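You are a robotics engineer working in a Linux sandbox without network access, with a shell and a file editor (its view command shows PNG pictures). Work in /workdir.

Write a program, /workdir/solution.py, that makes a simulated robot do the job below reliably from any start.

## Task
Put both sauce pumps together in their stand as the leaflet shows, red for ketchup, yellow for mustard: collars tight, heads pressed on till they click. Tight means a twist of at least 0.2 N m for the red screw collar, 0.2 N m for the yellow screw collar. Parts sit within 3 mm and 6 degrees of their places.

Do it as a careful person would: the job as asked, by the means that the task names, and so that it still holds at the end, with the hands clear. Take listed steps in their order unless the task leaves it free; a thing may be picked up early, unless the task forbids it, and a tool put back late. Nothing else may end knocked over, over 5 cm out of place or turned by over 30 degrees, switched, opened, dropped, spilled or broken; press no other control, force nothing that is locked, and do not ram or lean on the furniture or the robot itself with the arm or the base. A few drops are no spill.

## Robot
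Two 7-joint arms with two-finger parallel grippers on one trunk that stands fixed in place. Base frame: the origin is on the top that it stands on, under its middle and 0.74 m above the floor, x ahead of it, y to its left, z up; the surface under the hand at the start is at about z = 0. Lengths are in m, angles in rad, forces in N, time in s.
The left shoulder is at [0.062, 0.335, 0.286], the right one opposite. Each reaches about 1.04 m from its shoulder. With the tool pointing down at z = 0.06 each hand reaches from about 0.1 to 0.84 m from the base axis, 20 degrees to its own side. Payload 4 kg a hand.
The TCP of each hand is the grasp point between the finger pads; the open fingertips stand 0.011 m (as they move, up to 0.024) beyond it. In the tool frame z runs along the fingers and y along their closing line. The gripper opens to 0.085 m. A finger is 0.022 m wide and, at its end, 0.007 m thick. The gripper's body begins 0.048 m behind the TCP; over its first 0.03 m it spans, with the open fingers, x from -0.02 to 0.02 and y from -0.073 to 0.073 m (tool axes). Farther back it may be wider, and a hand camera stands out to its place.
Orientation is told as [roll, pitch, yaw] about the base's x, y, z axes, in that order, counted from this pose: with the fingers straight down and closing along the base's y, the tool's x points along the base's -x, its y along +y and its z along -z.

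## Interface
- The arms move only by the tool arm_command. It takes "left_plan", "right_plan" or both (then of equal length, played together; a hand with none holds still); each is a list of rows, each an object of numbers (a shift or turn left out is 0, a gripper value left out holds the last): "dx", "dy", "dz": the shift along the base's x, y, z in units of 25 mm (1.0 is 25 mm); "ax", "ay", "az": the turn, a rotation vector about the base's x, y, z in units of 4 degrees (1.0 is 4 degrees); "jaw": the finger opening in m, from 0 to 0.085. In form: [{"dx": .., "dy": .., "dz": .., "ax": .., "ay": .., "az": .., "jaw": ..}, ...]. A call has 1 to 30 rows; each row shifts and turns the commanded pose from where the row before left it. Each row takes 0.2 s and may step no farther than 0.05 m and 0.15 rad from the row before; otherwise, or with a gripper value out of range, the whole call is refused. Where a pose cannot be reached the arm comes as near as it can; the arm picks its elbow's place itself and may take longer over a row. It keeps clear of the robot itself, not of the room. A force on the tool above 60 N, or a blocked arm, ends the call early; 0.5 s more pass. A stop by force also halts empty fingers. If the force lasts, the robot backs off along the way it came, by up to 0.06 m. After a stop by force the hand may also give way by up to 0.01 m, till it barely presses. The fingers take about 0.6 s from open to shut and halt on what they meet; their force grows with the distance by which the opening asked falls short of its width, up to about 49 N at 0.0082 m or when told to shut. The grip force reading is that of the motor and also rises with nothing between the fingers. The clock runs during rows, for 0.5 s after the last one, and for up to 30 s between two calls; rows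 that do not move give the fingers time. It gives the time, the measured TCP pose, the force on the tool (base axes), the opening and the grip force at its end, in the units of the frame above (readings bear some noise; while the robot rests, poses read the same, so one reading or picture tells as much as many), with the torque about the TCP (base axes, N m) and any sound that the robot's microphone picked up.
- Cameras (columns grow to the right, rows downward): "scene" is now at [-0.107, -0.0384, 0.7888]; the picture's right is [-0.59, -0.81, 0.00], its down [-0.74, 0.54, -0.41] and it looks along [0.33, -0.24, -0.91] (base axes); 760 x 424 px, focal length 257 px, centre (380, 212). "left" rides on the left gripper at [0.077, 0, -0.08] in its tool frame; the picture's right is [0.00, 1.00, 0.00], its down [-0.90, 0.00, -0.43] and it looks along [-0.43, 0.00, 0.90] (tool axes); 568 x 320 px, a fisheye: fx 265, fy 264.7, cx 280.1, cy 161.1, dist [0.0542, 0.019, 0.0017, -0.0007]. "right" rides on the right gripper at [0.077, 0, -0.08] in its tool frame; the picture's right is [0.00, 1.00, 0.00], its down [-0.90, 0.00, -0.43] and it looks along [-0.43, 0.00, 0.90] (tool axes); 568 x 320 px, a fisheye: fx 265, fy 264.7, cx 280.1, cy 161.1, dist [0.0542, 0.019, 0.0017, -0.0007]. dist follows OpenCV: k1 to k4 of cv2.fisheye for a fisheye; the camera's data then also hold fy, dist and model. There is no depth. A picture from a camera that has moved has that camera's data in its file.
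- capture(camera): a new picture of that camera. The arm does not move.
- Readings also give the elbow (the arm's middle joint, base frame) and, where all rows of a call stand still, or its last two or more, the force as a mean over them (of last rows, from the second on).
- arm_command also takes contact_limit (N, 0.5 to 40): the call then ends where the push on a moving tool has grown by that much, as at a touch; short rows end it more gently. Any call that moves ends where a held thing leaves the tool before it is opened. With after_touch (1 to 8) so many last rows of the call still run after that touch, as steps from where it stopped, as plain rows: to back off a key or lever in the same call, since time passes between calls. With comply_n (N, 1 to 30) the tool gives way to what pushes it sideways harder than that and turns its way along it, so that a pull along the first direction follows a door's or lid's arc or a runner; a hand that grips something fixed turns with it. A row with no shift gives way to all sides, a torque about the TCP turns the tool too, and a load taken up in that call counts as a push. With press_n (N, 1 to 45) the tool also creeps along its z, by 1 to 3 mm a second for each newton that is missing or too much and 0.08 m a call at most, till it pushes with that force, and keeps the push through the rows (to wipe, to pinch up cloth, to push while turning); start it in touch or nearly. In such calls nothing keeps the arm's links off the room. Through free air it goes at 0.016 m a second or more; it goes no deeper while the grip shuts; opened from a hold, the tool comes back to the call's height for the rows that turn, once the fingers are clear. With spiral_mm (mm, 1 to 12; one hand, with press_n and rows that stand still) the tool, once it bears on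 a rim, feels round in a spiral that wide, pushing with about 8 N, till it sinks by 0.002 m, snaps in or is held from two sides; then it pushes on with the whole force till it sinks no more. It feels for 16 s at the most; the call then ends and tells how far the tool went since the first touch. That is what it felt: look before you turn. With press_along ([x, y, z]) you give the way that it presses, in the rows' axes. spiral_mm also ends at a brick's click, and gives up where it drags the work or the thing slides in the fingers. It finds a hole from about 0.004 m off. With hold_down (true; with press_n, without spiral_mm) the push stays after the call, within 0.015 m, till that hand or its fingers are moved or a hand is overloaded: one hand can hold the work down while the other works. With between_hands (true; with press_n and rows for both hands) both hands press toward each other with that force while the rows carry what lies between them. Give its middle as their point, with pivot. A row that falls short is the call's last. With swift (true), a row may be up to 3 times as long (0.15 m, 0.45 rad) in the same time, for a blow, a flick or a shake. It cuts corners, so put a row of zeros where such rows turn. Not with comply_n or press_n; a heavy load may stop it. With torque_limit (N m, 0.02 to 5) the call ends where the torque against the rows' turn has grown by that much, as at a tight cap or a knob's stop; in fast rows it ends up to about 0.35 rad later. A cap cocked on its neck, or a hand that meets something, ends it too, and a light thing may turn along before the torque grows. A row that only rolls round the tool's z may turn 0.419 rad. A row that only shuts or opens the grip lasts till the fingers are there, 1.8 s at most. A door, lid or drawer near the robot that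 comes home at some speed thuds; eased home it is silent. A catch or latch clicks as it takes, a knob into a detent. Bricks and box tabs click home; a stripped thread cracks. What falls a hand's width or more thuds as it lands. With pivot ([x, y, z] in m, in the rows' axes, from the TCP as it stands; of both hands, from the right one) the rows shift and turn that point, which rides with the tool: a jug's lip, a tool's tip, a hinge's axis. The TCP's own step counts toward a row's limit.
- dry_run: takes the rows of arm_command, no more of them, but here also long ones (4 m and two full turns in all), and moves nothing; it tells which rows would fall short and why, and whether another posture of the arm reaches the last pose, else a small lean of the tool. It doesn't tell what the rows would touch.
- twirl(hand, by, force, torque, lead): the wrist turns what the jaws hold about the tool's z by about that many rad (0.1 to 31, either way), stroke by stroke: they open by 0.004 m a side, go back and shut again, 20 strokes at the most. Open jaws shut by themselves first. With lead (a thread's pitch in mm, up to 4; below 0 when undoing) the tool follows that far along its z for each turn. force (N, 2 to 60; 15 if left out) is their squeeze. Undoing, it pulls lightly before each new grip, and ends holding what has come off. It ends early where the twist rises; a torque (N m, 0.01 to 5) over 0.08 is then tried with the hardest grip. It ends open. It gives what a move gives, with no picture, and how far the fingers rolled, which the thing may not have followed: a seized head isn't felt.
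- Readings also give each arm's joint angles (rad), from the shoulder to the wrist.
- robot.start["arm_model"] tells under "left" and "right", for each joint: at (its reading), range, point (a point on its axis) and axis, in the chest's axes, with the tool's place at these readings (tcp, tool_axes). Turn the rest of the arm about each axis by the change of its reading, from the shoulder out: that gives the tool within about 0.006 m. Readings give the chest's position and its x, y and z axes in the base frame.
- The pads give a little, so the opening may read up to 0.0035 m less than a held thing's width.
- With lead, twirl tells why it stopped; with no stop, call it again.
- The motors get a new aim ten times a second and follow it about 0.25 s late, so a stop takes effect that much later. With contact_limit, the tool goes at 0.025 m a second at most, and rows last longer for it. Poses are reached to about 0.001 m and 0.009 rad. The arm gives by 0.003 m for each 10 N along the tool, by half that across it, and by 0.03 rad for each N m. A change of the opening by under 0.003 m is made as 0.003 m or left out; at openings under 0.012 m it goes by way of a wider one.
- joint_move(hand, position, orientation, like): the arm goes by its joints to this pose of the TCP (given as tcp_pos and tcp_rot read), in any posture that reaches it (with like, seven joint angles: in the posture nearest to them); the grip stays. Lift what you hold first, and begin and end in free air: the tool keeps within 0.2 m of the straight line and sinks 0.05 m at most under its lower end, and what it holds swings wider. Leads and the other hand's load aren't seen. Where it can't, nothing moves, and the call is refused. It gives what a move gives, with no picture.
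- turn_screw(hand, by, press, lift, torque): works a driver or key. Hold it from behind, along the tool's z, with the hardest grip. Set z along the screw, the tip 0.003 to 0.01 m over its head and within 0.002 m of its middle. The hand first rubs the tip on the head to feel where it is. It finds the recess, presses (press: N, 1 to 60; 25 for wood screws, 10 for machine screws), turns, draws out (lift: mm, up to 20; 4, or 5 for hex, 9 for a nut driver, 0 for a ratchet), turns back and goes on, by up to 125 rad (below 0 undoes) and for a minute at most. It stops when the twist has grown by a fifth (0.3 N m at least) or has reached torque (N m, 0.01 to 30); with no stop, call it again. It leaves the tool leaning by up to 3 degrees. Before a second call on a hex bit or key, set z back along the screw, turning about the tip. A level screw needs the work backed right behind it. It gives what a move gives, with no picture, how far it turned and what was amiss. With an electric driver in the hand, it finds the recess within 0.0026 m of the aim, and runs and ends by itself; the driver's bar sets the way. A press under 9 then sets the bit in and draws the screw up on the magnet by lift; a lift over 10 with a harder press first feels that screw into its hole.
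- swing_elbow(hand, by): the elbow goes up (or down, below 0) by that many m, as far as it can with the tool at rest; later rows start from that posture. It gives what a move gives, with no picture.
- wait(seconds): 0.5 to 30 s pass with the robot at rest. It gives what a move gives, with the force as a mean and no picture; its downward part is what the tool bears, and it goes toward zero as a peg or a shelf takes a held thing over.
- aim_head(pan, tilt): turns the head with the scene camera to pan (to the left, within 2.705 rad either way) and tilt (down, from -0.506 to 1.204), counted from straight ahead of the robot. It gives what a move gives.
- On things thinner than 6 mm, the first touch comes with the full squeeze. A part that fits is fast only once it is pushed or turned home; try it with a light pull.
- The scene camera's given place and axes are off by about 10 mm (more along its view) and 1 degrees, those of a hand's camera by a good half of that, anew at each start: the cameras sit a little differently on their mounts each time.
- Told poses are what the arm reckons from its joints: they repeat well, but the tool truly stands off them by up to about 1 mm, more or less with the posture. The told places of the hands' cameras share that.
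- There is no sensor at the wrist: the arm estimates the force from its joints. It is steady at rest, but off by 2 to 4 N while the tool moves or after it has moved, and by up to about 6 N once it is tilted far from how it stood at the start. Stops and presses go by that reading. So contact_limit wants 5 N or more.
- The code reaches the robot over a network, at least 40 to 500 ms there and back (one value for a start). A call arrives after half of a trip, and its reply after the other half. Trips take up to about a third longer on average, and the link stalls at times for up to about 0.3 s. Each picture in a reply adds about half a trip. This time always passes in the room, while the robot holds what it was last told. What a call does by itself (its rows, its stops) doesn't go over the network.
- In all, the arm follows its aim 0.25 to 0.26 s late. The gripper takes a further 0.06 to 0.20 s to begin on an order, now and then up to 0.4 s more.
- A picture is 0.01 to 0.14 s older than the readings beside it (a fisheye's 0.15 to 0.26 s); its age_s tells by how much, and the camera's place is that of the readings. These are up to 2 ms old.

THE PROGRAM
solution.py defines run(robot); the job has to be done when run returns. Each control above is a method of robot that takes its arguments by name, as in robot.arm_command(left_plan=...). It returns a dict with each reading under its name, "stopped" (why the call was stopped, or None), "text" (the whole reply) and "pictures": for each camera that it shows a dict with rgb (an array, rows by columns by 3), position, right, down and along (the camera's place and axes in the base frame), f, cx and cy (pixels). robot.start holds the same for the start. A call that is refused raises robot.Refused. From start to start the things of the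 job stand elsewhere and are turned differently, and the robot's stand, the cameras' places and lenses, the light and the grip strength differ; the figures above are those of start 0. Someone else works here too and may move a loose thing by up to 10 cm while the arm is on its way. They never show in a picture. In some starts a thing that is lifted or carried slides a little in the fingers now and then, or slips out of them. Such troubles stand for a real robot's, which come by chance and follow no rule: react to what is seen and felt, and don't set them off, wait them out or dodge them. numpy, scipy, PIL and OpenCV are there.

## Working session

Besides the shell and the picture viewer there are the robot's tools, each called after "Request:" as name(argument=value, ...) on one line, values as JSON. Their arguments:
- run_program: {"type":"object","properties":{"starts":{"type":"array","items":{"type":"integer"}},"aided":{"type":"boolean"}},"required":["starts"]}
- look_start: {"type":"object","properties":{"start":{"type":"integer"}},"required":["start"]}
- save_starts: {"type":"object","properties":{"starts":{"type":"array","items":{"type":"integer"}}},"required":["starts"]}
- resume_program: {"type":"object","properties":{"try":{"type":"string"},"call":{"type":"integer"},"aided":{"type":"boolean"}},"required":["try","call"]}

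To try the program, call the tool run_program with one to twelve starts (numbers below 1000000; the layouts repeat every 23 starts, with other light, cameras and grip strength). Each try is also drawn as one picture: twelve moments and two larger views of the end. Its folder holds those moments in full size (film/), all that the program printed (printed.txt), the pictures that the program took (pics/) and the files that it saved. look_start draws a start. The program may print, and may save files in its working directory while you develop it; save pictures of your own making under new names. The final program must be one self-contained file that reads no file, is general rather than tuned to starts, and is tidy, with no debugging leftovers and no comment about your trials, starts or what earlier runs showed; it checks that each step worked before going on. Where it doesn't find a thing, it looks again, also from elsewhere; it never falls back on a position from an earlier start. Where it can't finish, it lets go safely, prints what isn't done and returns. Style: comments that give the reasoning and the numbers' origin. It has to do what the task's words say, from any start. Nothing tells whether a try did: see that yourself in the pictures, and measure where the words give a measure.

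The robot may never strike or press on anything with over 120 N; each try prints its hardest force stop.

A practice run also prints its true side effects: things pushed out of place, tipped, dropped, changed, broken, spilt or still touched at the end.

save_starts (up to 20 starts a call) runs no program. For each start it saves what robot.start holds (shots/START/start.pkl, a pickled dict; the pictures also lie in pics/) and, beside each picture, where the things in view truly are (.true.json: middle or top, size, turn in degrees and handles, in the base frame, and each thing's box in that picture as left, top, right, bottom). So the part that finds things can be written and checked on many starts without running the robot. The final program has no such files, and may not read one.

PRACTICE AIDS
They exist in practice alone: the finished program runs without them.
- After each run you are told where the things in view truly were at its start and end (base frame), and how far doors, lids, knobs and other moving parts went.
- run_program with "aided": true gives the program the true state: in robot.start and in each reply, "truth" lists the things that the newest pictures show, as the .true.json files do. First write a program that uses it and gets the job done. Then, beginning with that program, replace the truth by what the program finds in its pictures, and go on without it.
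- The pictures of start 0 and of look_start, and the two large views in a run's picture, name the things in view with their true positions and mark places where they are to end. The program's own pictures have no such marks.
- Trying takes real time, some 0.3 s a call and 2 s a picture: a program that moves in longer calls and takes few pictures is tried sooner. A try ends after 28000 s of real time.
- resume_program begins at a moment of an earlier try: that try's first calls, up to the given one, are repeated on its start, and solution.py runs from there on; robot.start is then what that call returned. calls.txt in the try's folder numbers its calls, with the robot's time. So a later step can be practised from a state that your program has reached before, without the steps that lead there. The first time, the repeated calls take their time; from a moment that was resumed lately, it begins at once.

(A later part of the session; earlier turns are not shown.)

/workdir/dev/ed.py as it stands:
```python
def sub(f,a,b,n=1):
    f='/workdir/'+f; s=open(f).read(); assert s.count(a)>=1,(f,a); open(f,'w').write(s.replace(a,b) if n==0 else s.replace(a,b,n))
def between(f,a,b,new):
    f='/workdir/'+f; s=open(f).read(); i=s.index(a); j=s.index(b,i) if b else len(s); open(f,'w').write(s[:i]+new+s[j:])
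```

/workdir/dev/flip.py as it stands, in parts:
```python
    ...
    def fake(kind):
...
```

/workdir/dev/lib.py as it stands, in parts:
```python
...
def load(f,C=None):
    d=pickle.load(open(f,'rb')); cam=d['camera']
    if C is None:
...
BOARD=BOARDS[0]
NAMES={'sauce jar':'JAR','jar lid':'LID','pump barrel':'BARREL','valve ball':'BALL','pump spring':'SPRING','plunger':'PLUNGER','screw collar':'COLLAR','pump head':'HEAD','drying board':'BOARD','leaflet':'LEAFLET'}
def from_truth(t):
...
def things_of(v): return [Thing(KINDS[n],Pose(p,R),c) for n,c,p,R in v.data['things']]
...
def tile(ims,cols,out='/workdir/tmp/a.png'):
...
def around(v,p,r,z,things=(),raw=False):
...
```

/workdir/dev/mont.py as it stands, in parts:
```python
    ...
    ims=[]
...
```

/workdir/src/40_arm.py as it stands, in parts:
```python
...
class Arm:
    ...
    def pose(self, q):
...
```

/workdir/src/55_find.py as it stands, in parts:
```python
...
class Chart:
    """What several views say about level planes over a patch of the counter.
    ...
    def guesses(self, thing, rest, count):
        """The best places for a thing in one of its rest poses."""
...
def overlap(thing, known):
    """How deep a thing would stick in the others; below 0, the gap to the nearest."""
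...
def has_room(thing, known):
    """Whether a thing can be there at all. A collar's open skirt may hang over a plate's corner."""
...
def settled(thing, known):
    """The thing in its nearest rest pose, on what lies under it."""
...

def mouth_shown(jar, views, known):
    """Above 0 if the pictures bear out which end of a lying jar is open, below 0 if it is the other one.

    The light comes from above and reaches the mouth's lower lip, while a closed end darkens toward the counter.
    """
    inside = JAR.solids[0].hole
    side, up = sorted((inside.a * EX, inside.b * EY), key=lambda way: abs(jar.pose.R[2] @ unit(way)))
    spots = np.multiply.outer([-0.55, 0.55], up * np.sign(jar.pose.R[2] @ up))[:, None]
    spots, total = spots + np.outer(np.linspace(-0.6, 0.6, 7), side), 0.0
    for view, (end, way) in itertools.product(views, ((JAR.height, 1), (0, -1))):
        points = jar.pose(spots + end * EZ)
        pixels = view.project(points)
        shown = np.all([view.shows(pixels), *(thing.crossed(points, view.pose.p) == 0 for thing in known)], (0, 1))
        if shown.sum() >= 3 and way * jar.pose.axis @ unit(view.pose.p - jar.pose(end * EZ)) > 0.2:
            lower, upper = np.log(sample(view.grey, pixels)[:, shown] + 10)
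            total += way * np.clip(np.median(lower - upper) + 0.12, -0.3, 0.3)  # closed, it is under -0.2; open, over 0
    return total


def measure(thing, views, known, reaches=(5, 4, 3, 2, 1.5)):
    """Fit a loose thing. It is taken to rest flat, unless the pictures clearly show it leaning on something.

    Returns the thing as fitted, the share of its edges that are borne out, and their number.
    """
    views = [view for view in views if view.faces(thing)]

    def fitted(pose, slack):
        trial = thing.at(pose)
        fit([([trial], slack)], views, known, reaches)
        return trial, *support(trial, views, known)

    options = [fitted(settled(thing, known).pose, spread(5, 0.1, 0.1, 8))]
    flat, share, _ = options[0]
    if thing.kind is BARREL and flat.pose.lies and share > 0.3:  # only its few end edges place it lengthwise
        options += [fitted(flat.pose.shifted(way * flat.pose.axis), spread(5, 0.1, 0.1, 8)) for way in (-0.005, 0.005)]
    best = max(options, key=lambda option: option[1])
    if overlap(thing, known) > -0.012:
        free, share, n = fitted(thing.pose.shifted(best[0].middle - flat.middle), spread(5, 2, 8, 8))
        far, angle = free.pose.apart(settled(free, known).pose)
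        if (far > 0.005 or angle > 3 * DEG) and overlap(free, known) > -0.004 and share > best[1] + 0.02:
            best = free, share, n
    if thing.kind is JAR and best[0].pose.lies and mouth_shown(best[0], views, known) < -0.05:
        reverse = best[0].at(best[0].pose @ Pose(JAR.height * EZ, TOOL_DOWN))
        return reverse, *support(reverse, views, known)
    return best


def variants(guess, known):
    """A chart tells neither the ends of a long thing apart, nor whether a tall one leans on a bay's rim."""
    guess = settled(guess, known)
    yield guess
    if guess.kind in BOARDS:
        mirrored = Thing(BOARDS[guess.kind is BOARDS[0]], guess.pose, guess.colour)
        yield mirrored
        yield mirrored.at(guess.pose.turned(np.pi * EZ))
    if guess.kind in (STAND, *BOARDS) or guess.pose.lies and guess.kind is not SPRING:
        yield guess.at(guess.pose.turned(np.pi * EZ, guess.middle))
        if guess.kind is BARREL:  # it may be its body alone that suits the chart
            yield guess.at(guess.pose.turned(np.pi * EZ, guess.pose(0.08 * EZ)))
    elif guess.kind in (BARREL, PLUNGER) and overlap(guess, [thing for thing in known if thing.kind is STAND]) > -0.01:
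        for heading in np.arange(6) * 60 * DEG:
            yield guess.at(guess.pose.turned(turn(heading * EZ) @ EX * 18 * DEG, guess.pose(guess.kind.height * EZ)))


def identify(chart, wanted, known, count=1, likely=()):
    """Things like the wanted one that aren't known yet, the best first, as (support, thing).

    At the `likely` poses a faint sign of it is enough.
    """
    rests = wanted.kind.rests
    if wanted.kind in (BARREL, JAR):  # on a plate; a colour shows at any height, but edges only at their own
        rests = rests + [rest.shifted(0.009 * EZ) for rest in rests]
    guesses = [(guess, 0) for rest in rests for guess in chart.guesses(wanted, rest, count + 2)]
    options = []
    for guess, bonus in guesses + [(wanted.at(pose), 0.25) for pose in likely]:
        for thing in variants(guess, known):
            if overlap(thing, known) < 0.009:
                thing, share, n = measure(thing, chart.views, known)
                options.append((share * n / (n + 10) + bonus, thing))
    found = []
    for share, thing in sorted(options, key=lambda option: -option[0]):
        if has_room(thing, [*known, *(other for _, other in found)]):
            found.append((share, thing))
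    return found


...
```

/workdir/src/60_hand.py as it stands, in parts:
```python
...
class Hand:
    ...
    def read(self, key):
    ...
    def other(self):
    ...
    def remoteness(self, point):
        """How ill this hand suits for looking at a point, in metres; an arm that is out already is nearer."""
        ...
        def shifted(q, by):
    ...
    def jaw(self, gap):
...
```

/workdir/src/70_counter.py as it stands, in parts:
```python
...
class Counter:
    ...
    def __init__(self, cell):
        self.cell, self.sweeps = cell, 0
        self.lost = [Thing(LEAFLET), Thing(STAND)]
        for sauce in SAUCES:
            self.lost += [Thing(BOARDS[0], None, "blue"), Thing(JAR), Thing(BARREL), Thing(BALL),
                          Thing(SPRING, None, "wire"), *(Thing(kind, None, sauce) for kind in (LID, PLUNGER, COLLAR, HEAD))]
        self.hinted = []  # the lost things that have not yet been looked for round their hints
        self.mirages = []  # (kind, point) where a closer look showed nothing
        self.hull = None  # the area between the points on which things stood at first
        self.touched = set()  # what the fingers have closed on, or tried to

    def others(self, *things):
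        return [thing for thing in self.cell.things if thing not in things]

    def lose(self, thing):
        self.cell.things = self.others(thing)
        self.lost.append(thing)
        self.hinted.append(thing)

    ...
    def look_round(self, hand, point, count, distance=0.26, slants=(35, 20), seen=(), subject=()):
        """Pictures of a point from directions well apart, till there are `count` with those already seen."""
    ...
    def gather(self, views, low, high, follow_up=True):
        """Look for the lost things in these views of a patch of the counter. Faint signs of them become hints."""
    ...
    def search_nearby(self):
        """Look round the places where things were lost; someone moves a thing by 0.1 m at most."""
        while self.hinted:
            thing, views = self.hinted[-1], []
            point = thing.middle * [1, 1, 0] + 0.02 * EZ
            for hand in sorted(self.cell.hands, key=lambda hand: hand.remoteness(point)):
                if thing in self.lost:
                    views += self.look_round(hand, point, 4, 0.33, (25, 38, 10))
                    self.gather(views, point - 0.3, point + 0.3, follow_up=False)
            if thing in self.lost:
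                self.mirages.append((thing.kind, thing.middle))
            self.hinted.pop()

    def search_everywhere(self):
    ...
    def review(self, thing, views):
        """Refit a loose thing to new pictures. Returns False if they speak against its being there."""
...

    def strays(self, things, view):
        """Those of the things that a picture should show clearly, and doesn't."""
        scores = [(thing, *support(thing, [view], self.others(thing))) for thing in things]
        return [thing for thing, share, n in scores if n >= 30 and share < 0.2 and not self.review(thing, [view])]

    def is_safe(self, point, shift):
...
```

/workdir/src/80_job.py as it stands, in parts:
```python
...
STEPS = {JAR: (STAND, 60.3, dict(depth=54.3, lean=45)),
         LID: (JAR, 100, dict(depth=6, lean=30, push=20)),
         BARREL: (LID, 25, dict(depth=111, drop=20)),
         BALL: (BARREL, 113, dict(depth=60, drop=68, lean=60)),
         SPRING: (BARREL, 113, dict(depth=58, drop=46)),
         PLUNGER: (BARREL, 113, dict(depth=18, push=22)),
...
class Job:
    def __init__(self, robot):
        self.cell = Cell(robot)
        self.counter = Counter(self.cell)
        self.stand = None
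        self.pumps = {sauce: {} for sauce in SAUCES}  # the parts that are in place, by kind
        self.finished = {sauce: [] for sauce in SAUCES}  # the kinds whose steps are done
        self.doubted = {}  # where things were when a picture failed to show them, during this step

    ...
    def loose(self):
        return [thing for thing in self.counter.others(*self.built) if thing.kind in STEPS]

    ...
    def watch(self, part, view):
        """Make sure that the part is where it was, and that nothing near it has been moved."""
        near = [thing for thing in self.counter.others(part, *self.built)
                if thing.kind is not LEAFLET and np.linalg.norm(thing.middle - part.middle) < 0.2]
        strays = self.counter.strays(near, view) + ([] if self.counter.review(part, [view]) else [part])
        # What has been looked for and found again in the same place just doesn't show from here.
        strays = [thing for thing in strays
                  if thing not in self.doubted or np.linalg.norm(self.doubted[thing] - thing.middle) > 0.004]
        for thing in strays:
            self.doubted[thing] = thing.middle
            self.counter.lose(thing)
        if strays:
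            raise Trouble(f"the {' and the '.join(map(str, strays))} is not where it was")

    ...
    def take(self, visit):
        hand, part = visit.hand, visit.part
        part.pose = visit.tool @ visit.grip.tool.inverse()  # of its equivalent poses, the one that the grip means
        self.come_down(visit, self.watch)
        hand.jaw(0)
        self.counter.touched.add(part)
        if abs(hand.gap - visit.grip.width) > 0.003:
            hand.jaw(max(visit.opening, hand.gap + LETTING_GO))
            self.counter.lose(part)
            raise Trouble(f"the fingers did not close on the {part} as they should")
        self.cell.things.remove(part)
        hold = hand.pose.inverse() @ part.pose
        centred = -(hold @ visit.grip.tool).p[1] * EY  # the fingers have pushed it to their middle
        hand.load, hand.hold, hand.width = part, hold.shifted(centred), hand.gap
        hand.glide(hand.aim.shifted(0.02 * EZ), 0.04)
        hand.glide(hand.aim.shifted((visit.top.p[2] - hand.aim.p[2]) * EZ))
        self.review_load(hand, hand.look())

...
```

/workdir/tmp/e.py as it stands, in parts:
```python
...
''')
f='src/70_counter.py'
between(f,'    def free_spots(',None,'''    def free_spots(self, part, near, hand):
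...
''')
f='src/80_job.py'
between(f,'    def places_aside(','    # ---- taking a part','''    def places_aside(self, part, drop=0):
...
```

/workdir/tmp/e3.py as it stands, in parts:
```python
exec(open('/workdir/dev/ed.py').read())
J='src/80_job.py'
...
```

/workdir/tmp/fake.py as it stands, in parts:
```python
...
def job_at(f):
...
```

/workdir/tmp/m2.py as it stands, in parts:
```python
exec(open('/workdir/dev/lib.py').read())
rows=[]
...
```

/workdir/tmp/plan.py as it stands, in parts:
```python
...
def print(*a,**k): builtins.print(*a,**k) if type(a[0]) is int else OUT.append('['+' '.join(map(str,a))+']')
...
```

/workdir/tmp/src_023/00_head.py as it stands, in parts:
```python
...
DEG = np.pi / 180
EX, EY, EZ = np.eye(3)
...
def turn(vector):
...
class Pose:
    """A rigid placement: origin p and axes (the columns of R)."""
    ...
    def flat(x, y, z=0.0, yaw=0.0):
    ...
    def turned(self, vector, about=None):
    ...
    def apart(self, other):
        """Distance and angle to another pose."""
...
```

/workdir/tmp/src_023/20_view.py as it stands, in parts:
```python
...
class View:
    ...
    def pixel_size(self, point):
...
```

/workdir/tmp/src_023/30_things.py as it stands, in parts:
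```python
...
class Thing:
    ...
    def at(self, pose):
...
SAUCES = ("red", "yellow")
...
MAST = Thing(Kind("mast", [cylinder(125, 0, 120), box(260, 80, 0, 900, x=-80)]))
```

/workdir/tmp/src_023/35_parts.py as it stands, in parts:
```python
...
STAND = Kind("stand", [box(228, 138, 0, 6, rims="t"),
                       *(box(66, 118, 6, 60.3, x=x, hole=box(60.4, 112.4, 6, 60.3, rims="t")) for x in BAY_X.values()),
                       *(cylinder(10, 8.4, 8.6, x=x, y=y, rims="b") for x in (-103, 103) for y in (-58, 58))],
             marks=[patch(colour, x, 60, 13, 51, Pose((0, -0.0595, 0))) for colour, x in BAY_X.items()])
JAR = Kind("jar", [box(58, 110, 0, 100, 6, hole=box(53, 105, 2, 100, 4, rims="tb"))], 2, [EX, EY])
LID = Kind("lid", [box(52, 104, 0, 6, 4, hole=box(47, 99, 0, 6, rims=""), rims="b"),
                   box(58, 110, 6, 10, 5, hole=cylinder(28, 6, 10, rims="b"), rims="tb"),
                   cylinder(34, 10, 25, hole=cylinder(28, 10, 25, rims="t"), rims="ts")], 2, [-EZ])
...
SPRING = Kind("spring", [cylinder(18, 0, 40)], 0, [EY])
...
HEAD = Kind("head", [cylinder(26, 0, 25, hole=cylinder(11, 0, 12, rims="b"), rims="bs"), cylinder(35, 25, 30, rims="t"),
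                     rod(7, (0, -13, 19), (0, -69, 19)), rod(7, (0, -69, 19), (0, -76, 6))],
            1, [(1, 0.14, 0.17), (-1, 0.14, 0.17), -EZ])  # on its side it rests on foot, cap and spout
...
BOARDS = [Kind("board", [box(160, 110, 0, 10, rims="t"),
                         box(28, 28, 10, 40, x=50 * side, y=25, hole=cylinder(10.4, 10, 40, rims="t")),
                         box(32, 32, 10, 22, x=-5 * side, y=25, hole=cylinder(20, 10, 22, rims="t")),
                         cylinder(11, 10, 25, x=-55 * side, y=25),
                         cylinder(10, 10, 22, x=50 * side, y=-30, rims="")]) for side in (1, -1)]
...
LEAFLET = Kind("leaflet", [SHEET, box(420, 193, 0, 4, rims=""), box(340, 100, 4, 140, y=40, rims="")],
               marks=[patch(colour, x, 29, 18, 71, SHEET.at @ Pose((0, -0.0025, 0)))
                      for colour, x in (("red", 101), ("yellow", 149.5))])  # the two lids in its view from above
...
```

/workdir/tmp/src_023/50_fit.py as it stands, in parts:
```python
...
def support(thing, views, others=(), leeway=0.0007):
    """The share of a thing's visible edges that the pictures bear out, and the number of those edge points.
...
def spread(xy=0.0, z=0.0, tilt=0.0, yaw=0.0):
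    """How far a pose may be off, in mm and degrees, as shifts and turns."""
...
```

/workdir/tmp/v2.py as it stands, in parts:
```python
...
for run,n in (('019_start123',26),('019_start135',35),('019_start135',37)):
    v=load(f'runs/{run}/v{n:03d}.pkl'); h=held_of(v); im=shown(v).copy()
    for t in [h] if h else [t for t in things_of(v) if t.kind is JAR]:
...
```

View /workdir/tmp/a.png

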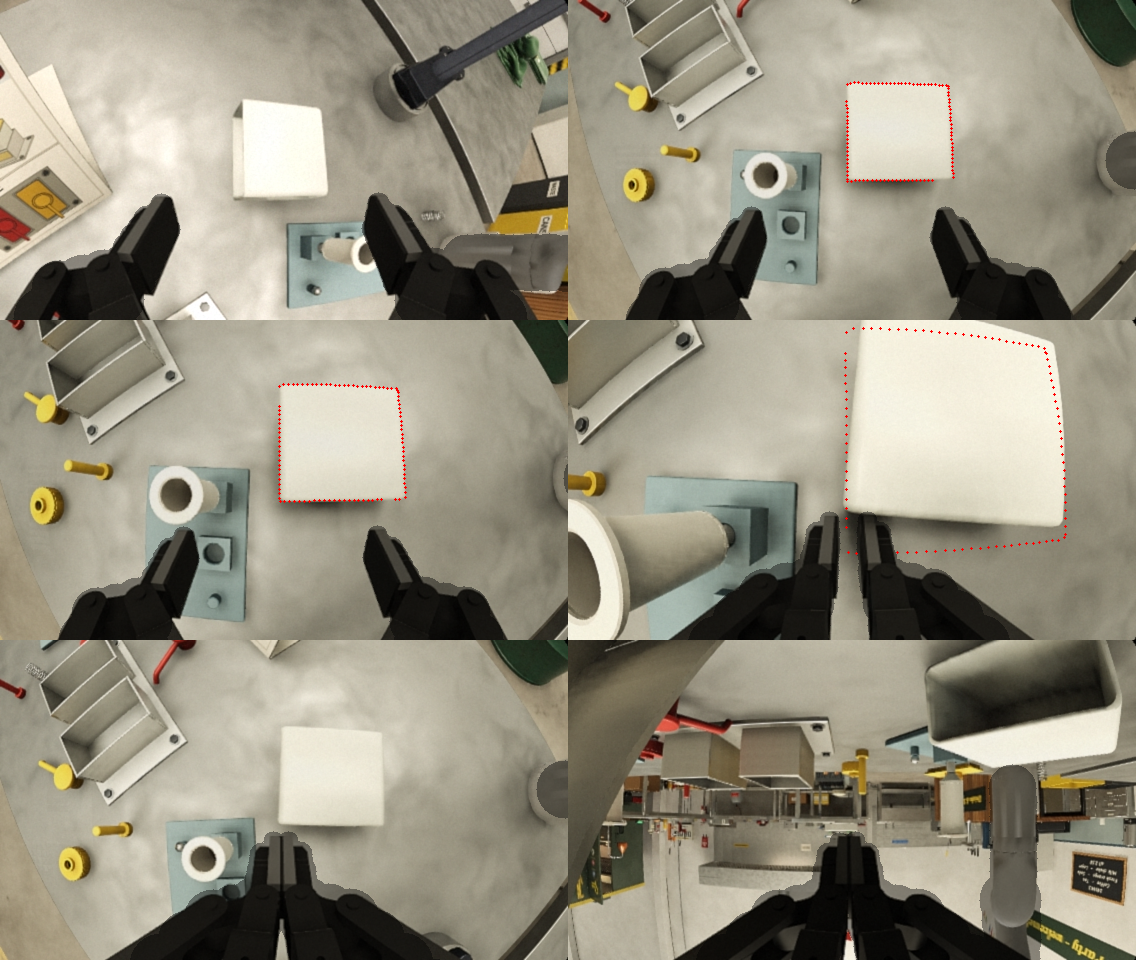

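```bash
cd /workdir && cat > tmp/e1.py <<'E'
exec(open('/workdir/dev/ed.py').read())
sub('src/80_job.py','''        if abs(hand.gap - visit.grip.width) > 0.003:
            hand.jaw(max(''','''        if abs(hand.gap - visit.grip.width) > min(0.003, visit.grip.width / 2):
            hand.jaw(max(''')
E
python tmp/e1.py; for s in 174 175 179 180 182; do echo "=== $s"; cut -c1-160 runs/026_start$s/log.txt | grep -v "review\|load\|host\|refused" | sed -n '/INJECT/,$p' | head -14; done;  cut -c1-160 runs/023_start169/log.txt | grep -v "review\|load\|host\|refused" | sed -n '/slipped/,$p' | head -14
```

```text
=== 174
245s #102 v27 INJECT drop at [125 -109 186] roll -27
248s #104 v27     arm_command {} STOP None HEARD thud [1.4 -0.4 -0.2]
248s #104 v27 TROUBLE the jar slipped out of the fingers
250s #105 v27 ===== red jar cpu 93
269s #117 v31 gather 1 wanted; lost jar
301s #132 v35 gather 1 wanted; lost jar
301s #132 v35  take jar left [883 -55 50] lean 45 cost 7 grip 30 open 22
338s #150 v39  taken, gap [2.7]
338s #150 v39  leave jar at stand [398 -150 6] lean 45 drop 0
367s #166 v41   tip_in True to [-0.1 0.0 0.1] [-0.2 0.4 0.1] F [-4.7 0.0 3.3] M [0.25 0.50 0.19]
383s #176 v43   inspect jar [0.0 -0.1 -1.3][-1.0 0.2 -179.9] err[-0.1 -1.4 -1.4] tilt 0.6/0 yaw -179.9/-180.0
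386s #177 v43 ===== yellow jar cpu 109
408s #190 v47 TROUBLE the left arm reaches none of the poses
446s #212 v54 TROUBLE the right arm reaches none of the poses
=== 175
190s #99 v27 INJECT drop at [449 54 164] roll -29
193s #101 v27     arm_command {} STOP None HEARD thud, thud [1.1 1.7 -2.0]
193s #101 v27 TROUBLE the jar slipped out of the fingers
194s #102 v27 ===== red jar cpu 92
219s #114 v31 gather 1 wanted; lost jar
250s #128 v35 gather 1 wanted; lost jar
250s #128 v35  take jar right [667 -246 50] lean 15 cost 2 grip 5 open 78
286s #144 v39  taken, gap [58.0]
288s #145 v39 INJECT drop at [625 -177 151] roll -40
291s #147 v39     arm_command {} STOP None HEARD thud [1.6 2.7 1.1]
291s #147 v39 TROUBLE the jar slipped out of the fingers
292s #148 v39     arm_command {} STOP None HEARD thud [1.6 2.8 1.1]
292s #148 v39 ===== red jar cpu 117
294s #149 v39     joint_move {'hand': 'right'} STOP None HEARD thud, thud, thud [0.4 -2.5 -1.5]
=== 179
244s #139 v37 INJECT drop at [365 297 89] roll -30
247s #141 v37     arm_command {} STOP None HEARD thud, thud [0.9 -1.4 -2.1]
247s #141 v37 TROUBLE the jar slipped out of the fingers
249s #143 v37 ===== red jar cpu 90
267s #155 v41 gather 1 wanted; lost jar
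302s #169 v45 gather 1 wanted; lost jar
302s #169 v45  take jar right [813 -369 50] lean 15 cost 3 grip 20 open 22
333s #185 v49  taken, gap [2.8]
333s #185 v49  leave jar at stand [532 -107 6] lean 15 drop 0
359s #200 v51   tip_in True to [0.4 0.7 0.8] [0.2 0.0 -0.0] F [1.2 0.6 1.6] M [-0.07 0.32 0.10]
370s #209 v53   inspect jar [0.3 -0.6 -0.1][0.1 0.7 0.0] err[-0.3 0.1 -0.3] tilt 0.7/0 yaw 135.0/135.0
372s #210 v53 ===== yellow jar cpu 109
393s #223 v57 TROUBLE the left arm reaches none of the poses
424s #245 v64 TROUBLE the right arm reaches none of the poses
=== 180
261s #114 v31 INJECT drop at [518 -1 157] roll -37
265s #116 v31     arm_command {} STOP None HEARD thud [1.9 2.4 1.2]
265s #116 v31 TROUBLE the jar slipped out of the fingers
266s #117 v31 ===== red jar cpu 88
287s #129 v35 gather 1 wanted; lost jar
325s #143 v39 gather 1 wanted; lost jar
325s #143 v39  take jar right [720 -491 50] lean 15 cost 2 grip 2 open 78
370s #161 v43  taken, gap [58.1]
373s #162 v43 INJECT drop at [718 -490 90] roll 34
377s #164 v43     arm_command {} STOP None HEARD thud [1.3 0.3 -1.5]
377s #164 v43 TROUBLE the jar slipped out of the fingers
379s #166 v43 ===== red jar cpu 112
403s #178 v47 gather 2 wanted; lost jar | jar [632 -513 50] 0
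403s #178 v47  take jar right [632 -513 50] lean 0 cost 0 grip 2 open 78
=== 182
199s #100 v27 INJECT drop at [451 141 90] roll 38
203s #102 v27     arm_command {} STOP None HEARD thud [0.7 0.5 0.7]
203s #102 v27 TROUBLE the jar slipped out of the fingers
205s #104 v27 ===== red jar cpu 80
222s #116 v31 gather 1 wanted; lost | jar [412 38 58] 88
222s #116 v31  take jar left [412 38 58] lean 43 cost 7 grip 12 open 78
256s #132 v35  taken, gap [58.0]
256s #132 v35  leave jar at stand [531 -107 6] lean 45 drop 0
286s #149 v37   tip_in True to [0.0 -0.4 -0.7] [-0.2 0.0 -0.0] F [-0.3 -0.4 2.5] M [0.14 -0.23 0.11]
297s #158 v39   inspect jar [0.0 -0.5 -0.8][-0.1 -0.1 179.9] err[-0.3 0.9 -0.9] tilt 0.1/0 yaw -45.1/-45.0
299s #159 v39 ===== yellow jar cpu 92
299s #159 v39  take jar right [827 -383 50] lean 15 cost 1 grip 21 open 22
334s #179 v43  taken, gap [2.9]
334s #179 v43  leave jar at stand [458 -34 6] lean 15 drop 0
296s #138 v32 TROUBLE the jar slipped out of the fingers
297s #139 v32 ===== red jar cpu 88
314s #151 v36 gather 1 wanted; lost jar
346s #166 v40 gather 1 wanted; lost jar
346s #166 v40  take jar right [54 188 50] lean 30 cost 7 grip 24 open 22
398s #182 v44  taken, gap [2.8]
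398s #182 v44  leave jar at stand [602 149 6] lean 30 drop 0
448s #204 v46   tip_in True to [0.3 0.3 0.0] [0.1 -0.0 0.1] F [0.0 -1.0 0.6] M [0.25 0.13 0.34]
463s #213 v48   inspect jar [-1.3 -0.9 -0.3][0.2 0.2 -0.3] 
466s #214 v48 ===== yellow jar cpu 177
538s #255 v60 TROUBLE the right arm reaches none of the poses
551s #264 v63 gather 1 wanted; lost | jar [209 45 38] 88
551s #264 v63 TROUBLE no hand can move the jar
551s #264 v63 ===== yellow jar cpu 202
```

```bash
cd /workdir && cat > tmp/m1.py <<'E'
exec(open('/workdir/dev/lib.py').read())
ims=[]
for run,ns in (('026_start180',range(200)),('026_start177',(44,45,46,47)),('026_start184',(48,49,50,51))):
    k=0
    for n in ns:
        f=f'runs/{run}/v{n:03d}.pkl'
        if not os.path.exists(f): break
        d=pickle.load(open(f,'rb')); T=[t for t in d['truth'] or [] if t['name']=='sauce jar' and t['tilt']>30]
        if not T: continue
        v=load(f); c=np.array(T[0]['centre']); r=0.12/v.pixel_size(c); im=around(v,c,r,160/r); cv2.putText(im,f'{run[-3:]} v{n} {T[0]["tilt"]}',(2,14),0,.5,(0,0,255),1); ims.append(im); k+=1
        if k==4: break
tile(ims,4)
E
python tmp/m1.py
```

```text
(no output)
```

View /workdir/tmp/a.png

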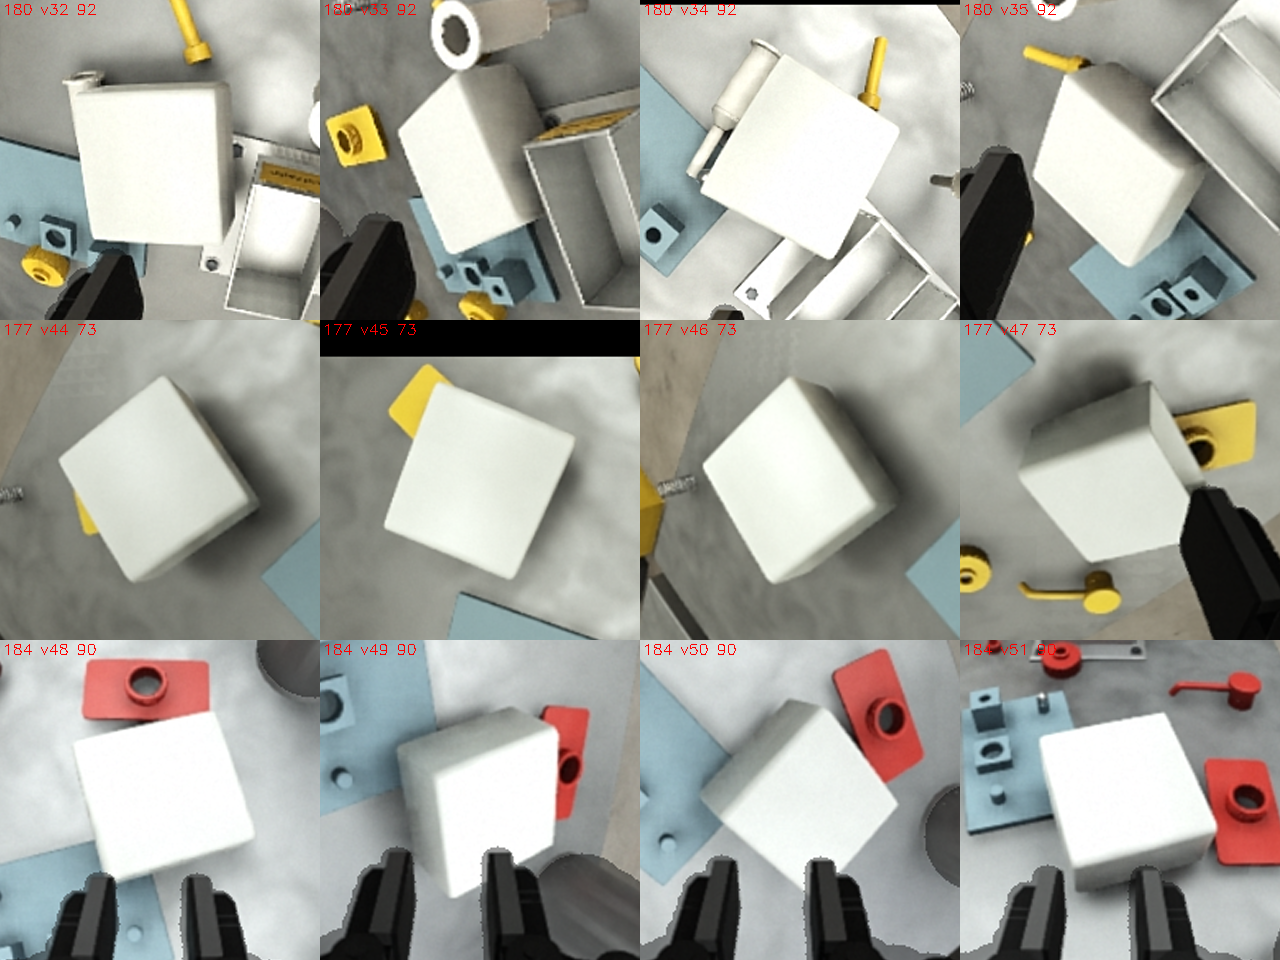

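```bash
cd /workdir && cat > tmp/m3.py <<'E'
exec(open('/workdir/dev/lib.py').read())
CASES=[('026_start180',32,36),('026_start180',32,40),('026_start177',44,48),('026_start177',44,52),('026_start184',40,44),('026_start184',48,52),('023_start169',33,37),('023_start169',33,41),('026_start181',36,40),('026_start181',43,47),('026_start182',28,32),('026_start173',42,46),('026_start178',36,40),('026_start183',55,59),('026_start176',44,48)]
sel=eval(sys.argv[1]) if len(sys.argv)>1 else range(len(CASES))
for run,a,b in [CASES[i] for i in sel]:
    vs=[load(f'runs/{run}/v{n:03d}.pkl') for n in range(a,b)]
    T=[t for v in vs for t in v.data['truth'] or [] if t['name']=='sauce jar' and t['tilt']>30] or [dict(centre=[.209,.045,.038],tilt=88)]
    c=np.array(T[0]['centre']); known=[MAST,*[t for t in things_of(vs[0]) if not(t.kind is JAR and t.pose.lies)]]
    t0=time.time(); chart=Chart(vs,c-.28,c+.32,known); found=identify(chart,Thing(JAR),known,2)
    print(run,a,b,c,T[0]['tilt'],f'{time.time()-t0:.0f}s',[(round(s,2),(1000*(t.middle-c)).round().tolist(),round(t.pose.tilt/DEG)) for s,t in found[:2]],flush=True)
    if '-v' in sys.argv:
        for rest in JAR.rests+[r.shifted(.009*EZ) for r in JAR.rests]:
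            for g in chart.guesses(Thing(JAR),rest,4):
                if np.linalg.norm(g.middle-c)<.04:
                    s=settled(g,known); m=measure(s,vs,known); print('   ',rest.axis,(1000*(g.middle-c)).round(),f'ov {overlap(s,known)*1000:.0f}',f'{m[1]:.2f}',(1000*(m[0].middle-c)).round(),f'ov {overlap(m[0],known)*1000:.0f}',has_room(m[0],known))
E
cat dev/par.sh; (python tmp/m3.py "range(0,15,2)" -v > tmp/o1 & python tmp/m3.py "range(1,15,2)" -v > tmp/o2; wait); cat tmp/o1 tmp/o2
```

```text
#!/bin/bash
# usage: par.sh script  -> runs layouts split over two processes
export OMP_NUM_THREADS=1 OPENBLAS_NUM_THREADS=1
A=${2:-"range(23)"}
timeout 570 python3 $1 "list($A)[0::2]" > tmp/o1 2>&1 & timeout 570 python3 $1 "list($A)[1::2]" > tmp/o2 2>&1; wait; cat tmp/o1 tmp/o2 | sort -n -s -k1,1
026_start180 32 36 [0.42  0.073 0.038] 92 8s [(np.float64(0.31), [100.0, -163.0, -3.0], 90), (np.float64(0.2), [52.0, -100.0, -4.0], 93)]
    [0. 0. 1.] [ 27. -23.  12.] ov 5 0.10 [ 27. -23.  18.] ov 5 False
    [-1. -0.  0.] [-3.  5. -9.] ov 5 0.76 [-2.  1. -1.] ov 5 False
    [-1. -0.  0.] [0. 0. 0.] ov 5 0.76 [-1. -0. -0.] ov 5 False
026_start177 44 48 [0.322 0.189 0.042] 73 8s [(np.float64(0.3), [-2.0, -1.0, -13.0], 90), (np.float64(0.15), [-10.0, -36.0, 6.0], 6)]
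    [0. 0. 1.] [-13. -35.   8.] ov 0 0.11 [-12. -31.   3.] ov 1 True
    [-1. -0.  0.] [  0.   0. -13.] ov 4 0.28 [ -2.  -1. -13.] ov 5 False
    [ 0. -1.  0.] [ -8. -35.  13.] ov 0 0.12 [ -9. -33.  11.] ov -0 True
    [-1. -0.  0.] [-3. -3. -4.] ov 3 0.27 [ -3.  -1. -13.] ov 5 False
026_start184 40 44 [ 0.197 -0.175  0.037] 90 3s [(np.float64(0.75), [-0.0, -1.0, -1.0], 88), (np.float64(0.22), [86.0, 71.0, 2.0], 90)]
    [-1. -0.  0.] [-3. -3. -8.] ov -0 0.78 [-0. -1. -1.] ov 0 True
    [-1. -0.  0.] [ 0. -3.  1.] ov -0 0.28 [ 1. -4.  2.] ov -0 True
023_start169 33 37 [0.209 0.045 0.038] 88 4s [(np.float64(0.76), [-3.0, 0.0, 0.0], 77), (np.float64(0.18), [-206.0, 69.0, -11.0], 86)]
    [-1. -0.  0.] [ 0. -3. -9.] ov 4 0.28 [-0. -1. -2.] ov 3 True
    [-1. -0.  0.] [-5. -5.  0.] ov 0 0.71 [-3.  0.  1.] ov 2 True
026_start181 36 40 [0.199 0.095 0.041] 90 4s [(np.float64(0.62), [0.0, 1.0, -2.0], 90), (np.float64(0.08), [-201.0, 15.0, 14.0], 90)]
    [-1. -0.  0.] [  0.  -3. -12.] ov 3 0.62 [ 0.  1. -2.] ov 4 True
    [-1. -0.  0.] [ 0.  0. -3.] ov 3 0.62 [ 0.  1. -2.] ov 4 True
026_start182 28 32 [0.413 0.039 0.059] 88 7s [(np.float64(0.63), [-1.0, -1.0, -1.0], 88), (np.float64(0.19), [205.0, 61.0, -3.0], 90)]
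    [0. 0. 1.] [-10.  -5.  -9.] ov -0 0.19 [-7. -2.  1.] ov -0 True
    [-1. -0.  0.] [ 20.  -5. -30.] ov 5 0.11 [ 20.  -4. -22.] ov 6 False
    [ 0. -1.  0.] [-3.  3. -4.] ov 1 0.47 [-2.  0. -1.] ov 1 True
    [0. 0. 1.] [-5.  0.  0.] ov -0 0.21 [-6. -1.  1.] ov -0 True
    [ 0. -1.  0.] [-3.  5.  5.] ov 1 0.27 [-4.  5.  4.] ov 1 True
026_start178 36 40 [0.425 0.352 0.029] 90 5s [(np.float64(0.77), [0.0, 0.0, -0.0], 90), (np.float64(0.16), [-108.0, -268.0, 31.0], 5)]
    [-1. -0.  0.] [0. 0. 0.] ov -50 0.77 [ 0. -0. -0.] ov -50 True
    [ 0. -1.  0.] [ 10. -25.  26.] ov -50 0.15 [ 12. -25.  26.] ov -50 True
    [0. 0. 1.] [-10. -20.  30.] ov -50 0.16 [ -9. -19.  21.] ov -50 True
    [-1. -0.  0.] [ 3. -3.  9.] ov -50 0.78 [ 0.  0. -0.] ov -50 True
026_start176 44 48 [ 1.203  0.109 -0.711] 90 1s []
026_start180 32 40 [0.42  0.073 0.038] 92 15s [(np.float64(0.29), [100.0, -162.0, -3.0], 90), (np.float64(0.23), [49.0, -124.0, -3.0], 90)]
    [-1. -0.  0.] [ 0.  3. -9.] ov 5 0.76 [-1. -0. -1.] ov 5 False
    [0. 0. 1.] [-30.  15.  21.] ov 2 0.09 [-30.  15.  22.] ov 1 True
    [-1. -0.  0.] [0. 0. 0.] ov 5 0.76 [-1. -0. -1.] ov 5 False
026_start177 44 52 [0.322 0.189 0.042] 73 13s [(np.float64(0.14), [142.0, -215.0, 14.0], 0), (np.float64(0.13), [-10.0, -36.0, 5.0], 5)]
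    [0. 0. 1.] [-13. -35.   8.] ov 0 0.12 [-10. -35.   3.] ov 1 True
    [-1. -0.  0.] [  0.   0. -13.] ov 4 0.26 [ -2.  -0. -13.] ov 5 False
    [-1. -0.  0.] [-3. -3. -4.] ov 3 0.28 [ -3.  -1. -13.] ov 5 False
026_start184 48 52 [ 0.194 -0.186  0.036] 90 5s [(np.float64(0.38), [1.0, 3.0, 2.0], 87), (np.float64(0.21), [-30.0, 100.0, 4.0], 98)]
    [0. 0. 1.] [ 3. 22. 14.] ov -0 0.12 [ 4. 23. 24.] ov -0 True
    [-1. -0.  0.] [-5. -5. -7.] ov -0 0.27 [-2. -6.  6.] ov 2 True
    [0. 0. 1.] [ 5. 22. 23.] ov -0 0.13 [ 5. 23. 24.] ov -0 True
    [-1. -0.  0.] [0. 0. 2.] ov -0 0.38 [1. 3. 1.] ov -0 True
    [ 0. -1.  0.] [15.  0. 28.] ov 1 0.12 [15.  0. 27.] ov 1 True
023_start169 33 41 [0.209 0.045 0.038] 88 8s [(np.float64(0.33), [1.0, 0.0, 1.0], 90), (np.float64(0.17), [295.0, 90.0, 20.0], 3)]
    [-1. -0.  0.] [-3. -0. -9.] ov 3 0.24 [-1.  0.  1.] ov 3 True
    [-1. -0.  0.] [ 0. -0.  0.] ov 4 0.28 [ 0. -0.  1.] ov 3 True
026_start181 43 47 [0.232 0.037 0.035] 83 6s [(np.float64(0.61), [-1.0, 0.0, -2.0], 83), (np.float64(0.16), [5.0, 112.0, 4.0], 90)]
    [0. 0. 1.] [30.  0. 15.] ov -0 0.14 [32. -2. 25.] ov 0 True
    [-1. -0.  0.] [-0. -2. -6.] ov 1 0.61 [-0.  0. -2.] ov 1 True
    [ 0. -1.  0.] [12. 15. 20.] ov -0 0.11 [13. 17. 30.] ov -0 True
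    [0. 0. 1.] [12. -5. 24.] ov -4 0.10 [11. -3. 15.] ov -3 True
    [-1. -0.  0.] [-5.  0.  3.] ov -0 0.61 [-1.  0. -2.] ov -0 True
026_start173 42 46 [0.255 0.265 0.029] 90 6s [(np.float64(0.66), [-0.0, -1.0, -0.0], 90), (np.float64(0.12), [216.0, -250.0, 27.0], 0)]
    [-1. -0.  0.] [ 0. -3.  0.] ov -24 0.68 [-0. -1. -0.] ov -26 True
    [-1. -0.  0.] [ 5. -3.  9.] ov -26 0.67 [-0. -1. -0.] ov -26 True
026_start183 55 59 [0.066 0.152 0.029] 90 5s [(np.float64(0.56), [0.0, -0.0, 0.0], 90), (np.float64(0.24), [25.0, 288.0, 21.0], 0)]
    [0. 0. 1.] [27. -8. 21.] ov -52 0.12 [25. -9. 21.] ov -49 True
    [-1. -0.  0.] [0. 0. 0.] ov -48 0.57 [-0.  0.  0.] ov -48 True
    [-1. -0.  0.] [ 8. -3.  9.] ov -49 0.58 [ 0. -0. -0.] ov -48 True
```

```bash
cd /workdir && cat > tmp/e1.py <<'E'
exec(open('/workdir/dev/ed.py').read())
sub('src/55_find.py','''    if overlap(thing, known) > -0.012:
        free, share, n = fitted(thing.pose.shifted(best[0].middle - flat.middle), spread(5, 2, 8, 8))
        far, angle = free.pose.apart(settled(free, known).pose)
        if (far > 0.005 or angle > 3 * DEG) and overlap(free, known) > -0.004 and share > best[1] + 0.02:
            best = free, share, n
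''','''    if overlap(thing, known) > -0.012 or leans(thing, known):
        free, share, n = fitted(thing.pose.shifted(best[0].middle - flat.middle), spread(5, 2, 8, 8))
        if leans(free, known) and share > best[1] + (0.02 if overlap(free, known) > -0.004 else 0.2):
            best = free, share, n
''')
sub('src/55_find.py','''def mouth_shown(jar''','''def leans(thing, known):
    far, angle = thing.pose.apart(settled(thing, known).pose)
    return far > 0.005 or angle > 3 * DEG


def mouth_shown(jar''')
sub('src/55_find.py','''guess.pose.lies and guess.kind is not SPRING:''','''guess.pose.lies and guess.kind not in (SPRING, JAR):''')
sub('src/55_find.py','''def identify(chart''','''def propped(thing):
    """The ways in which a broad thing may have fallen with one side on another, and look much the same from above."""
    skin = thing.skin - thing.middle * [1, 1, 0]
    top = thing.middle * [1, 1, 0] + skin[:, 2].max() * EZ
    for heading, angle in itertools.product(range(0, 360, 45), (10, 22)):
        tipped = thing.at(thing.pose.turned(turn(heading * DEG * EZ) @ EX * angle * DEG, top))
        yield thing.at(tipped.pose.shifted((0.001 - tipped.skin[:, 2].min()) * EZ))


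def identify(chart''')
between('src/55_find.py','''    options = []
    for guess, bonus in guesses''','''    found = []
    for share, thing in sorted(options''','''
    def rated(thing, bonus=0.0):
        thing, share, n = measure(thing, chart.views, known)
        return share * n / (n + 10) + bonus, thing

    options = [rated(thing, bonus) for guess, bonus in guesses + [(wanted.at(pose), 0.25) for pose in likely]
               for thing in variants(guess, known) if overlap(thing, known) < 0.009]
    if wanted.kind in (JAR, LID):  # one that lies flat is borne out by over 0.6
        tried = [thing for share, thing in options if share > 0.6]
        for share, thing in sorted(options, key=lambda option: -option[0]):
            if share > 0.2 and len(tried) < 3 and all(np.linalg.norm(thing.middle - other.middle) > 0.03 for other in tried):
                tried.append(thing)
                options += map(rated, propped(settled(thing, [])))
''')
sub('src/70_counter.py','''        while self.hinted:
            thing, views = self.hinted[-1], []
            point = thing.middle * [1, 1, 0] + 0.02 * EZ
            for hand in sorted(self.cell.hands, key=lambda hand: hand.remoteness(point)):
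                if thing in self.lost:
                    views += self.look_round(hand, point, 4, 0.33, (25, 38, 10))
                    self.gather(views, point - 0.3, point + 0.3, follow_up=False)
            if thing in self.lost:
                self.mirages.append((thing.kind, thing.middle))
            self.hinted.pop()
''','''        unchecked = self.movable()
        while self.hinted:
            thing, views = self.hinted[-1], []
            point = thing.middle * [1, 1, 0] + 0.02 * EZ
            for hand in sorted(self.cell.hands, key=lambda hand: hand.remoteness(point)):
                if thing in self.lost:
                    views += self.look_round(hand, point, 4, 0.33, (25, 38, 10))
                    near = [other for other in unchecked if np.linalg.norm(other.middle - point) < 0.25]
                    for stray in self.strays(near * (thing.kind is JAR), views):  # a falling jar pushes others aside
                        unchecked.remove(stray)
                        self.lose(stray)
                    self.gather(views, point - 0.3, point + 0.3, follow_up=False)
            if thing in self.lost:
                self.mirages.append((thing.kind, thing.middle))
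            self.hinted.remove(thing)
''')
sub('src/70_counter.py','''    def strays(self, things, view):
        """Those of the things that a picture should show clearly, and doesn't."""
        scores = [(thing, *support(thing, [view], self.others(thing))) for thing in things]
        return [thing for thing, share, n in scores if n >= 30 and share < 0.2 and not self.review(thing, [view])]
''','''    def strays(self, things, views):
        """Those of the things that these pictures should show clearly, and don't."""
        scores = [(thing, *support(thing, views, self.others(thing))) for thing in things]
        return [thing for thing, share, n in scores
                if n >= 15 * (1 + len(views)) and share < 0.2 and not self.review(thing, views)]
''')
sub('src/70_counter.py','''        self.touched = set()  # what the fingers have closed on, or tried to
''','''        self.touched = set()  # what the fingers have closed on, or tried to
        self.pumps = {sauce: {} for sauce in SAUCES}  # the parts that are in place, by kind
''')
sub('src/70_counter.py','''    def lose(self, thing):''','''    def movable(self):
        """The boards, and the parts that are not yet in place."""
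        built = [part for pump in self.pumps.values() for part in pump.values()]
        return [thing for thing in self.others(*built) if thing.kind not in (STAND, LEAFLET)]

    def lose(self, thing):''')
sub('src/80_job.py','''        self.pumps = {sauce: {} for sauce in SAUCES}  # the parts that are in place, by kind
''','''        self.pumps = self.counter.pumps
''')
sub('src/80_job.py','''        return [thing for thing in self.counter.others(*self.built) if thing.kind in STEPS]''','''        return [thing for thing in self.counter.movable() if thing.kind in STEPS]''')
sub('src/80_job.py','''        near = [thing for thing in self.counter.others(part, *self.built)
                if thing.kind is not LEAFLET and np.linalg.norm(thing.middle - part.middle) < 0.2]
        strays = self.counter.strays(near, view) +''','''        near = [thing for thing in self.counter.movable() if 0 < np.linalg.norm(thing.middle - part.middle) < 0.2]
        strays = self.counter.strays(near, [view]) +''')
E
python tmp/e1.py; cat > tmp/m3.py <<'E'
exec(open('/workdir/tmp/fake.py').read())
CASES=[('026_start180',32,36),('026_start180',32,40),('026_start177',44,48),('026_start177',44,52),('026_start184',40,44),('026_start184',48,52),('023_start169',33,37),('023_start169',33,41),('026_start181',36,40),('026_start181',43,47),('026_start182',28,32),('026_start173',42,46),('026_start178',36,40),('026_start183',55,59),('026_start183',34,38),('026_start173',34,38)]
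for run,a,b in [CASES[i] for i in eval(sys.argv[1])]:
    vs=[load(f'runs/{run}/v{n:03d}.pkl') for n in range(a,b)]
    job,_=job_at(vs[0].name); C=job.counter; C.lost=[]
    job.cell.things=[t for t in job.cell.things if not(t.kind is JAR and t.pose.lies)]
    for t in job.cell.things:
        if t.kind is BOARDS[0] and support(Thing(BOARDS[1],t.pose,'blue'),vs)[0]>support(t,vs)[0]: t.kind=BOARDS[1]
    TT=[t for v in vs for t in v.data['truth'] or []]
    T=sorted([t for t in TT if t['name']=='sauce jar'],key=lambda t:-t['tilt']) or [dict(centre=[.209,.045,.038],tilt=88)]
    c=np.array(T[0]['centre']); t0=time.time(); jar=Thing(JAR,Pose(c)); C.lost=[jar]
    st=C.strays([o for o in C.movable() if np.linalg.norm(o.middle-c)<.25],vs)
    for s in st: C.lose(s)
    C.gather(vs,c-.28,c+.32,False)
    def err(t):
        m=t.pose([0,-.0305*(t.kind is HEAD),t.kind.height/2]); X=[x for x in TT if x['name'].split()[-1]==t.kind.name]
        if not X: return ''
        x=min(X,key=lambda x:np.linalg.norm(m-x['centre'])); return f"{(1000*(m-x['centre'])).round()} {t.pose.tilt/DEG:.0f}/{x['tilt']}"
    print(run,a,b,f'{time.time()-t0:.0f}s',*[f"| {t} {'LOST' if t in C.lost else f'{support(t,vs,C.others(t))[0]:.2f}'} {err(t)}" for t in [jar,*st]],flush=True)
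E
dev/par.sh tmp/m3.py "range(16)"
```

```text
023_start169 33 37 5s | jar 0.44 
023_start169 33 41 10s | jar 0.44 
026_start180 32 36 17s | jar 0.77 [-1. -0. -0.] 92/92 | barrel 0.37 [ -81. -119.  -38.] 86/0 | yellow plunger 0.83 [-0. -1. -0.] 94/94
026_start177 44 48 8s | jar LOST [ 0.  0. 50.] 0/73 | yellow lid LOST [ 2. -4. -0.] 0/0
026_start184 40 44 5s | jar 0.78 [-0. -1. -0.] 89/90
026_start181 36 40 5s | jar 0.63 [ 0.  1. -2.] 90/90
026_start182 28 32 5s | jar 0.64 [-0. -1. -1.] 88/88
026_start178 36 40 6s | jar 0.78 [ 0.  0. -0.] 90/90
026_start183 34 38 6s | jar 0.70 [-1. -0. -0.] 0/0 | red collar 0.73 [-2.  0. -0.] 0/0 | spring 0.51 [-3. -0. -0.] 0/0
026_start180 32 40 24s | jar 0.77 [-1. -0. -1.] 92/92 | barrel LOST [ 39. -89.  40.] 0/89 | yellow plunger 0.79 [-1. -1. -0.] 94/94
026_start177 44 52 17s | jar LOST [ 0.  0. 50.] 0/73 | yellow lid LOST [ 2. -4. -0.] 0/0
026_start184 48 52 8s | jar LOST [ 0.  0. 50.] 0/90
026_start181 43 47 6s | jar 0.61 [-1.  0. -2.] 83/83
026_start173 42 46 4s | jar 0.68 [-0. -1. -0.] 90/90
026_start183 55 59 6s | jar 0.58 [ 0. -0.  0.] 90/90
026_start173 34 38 4s | jar 0.84 [-1. -2. -0.] 0/0
```

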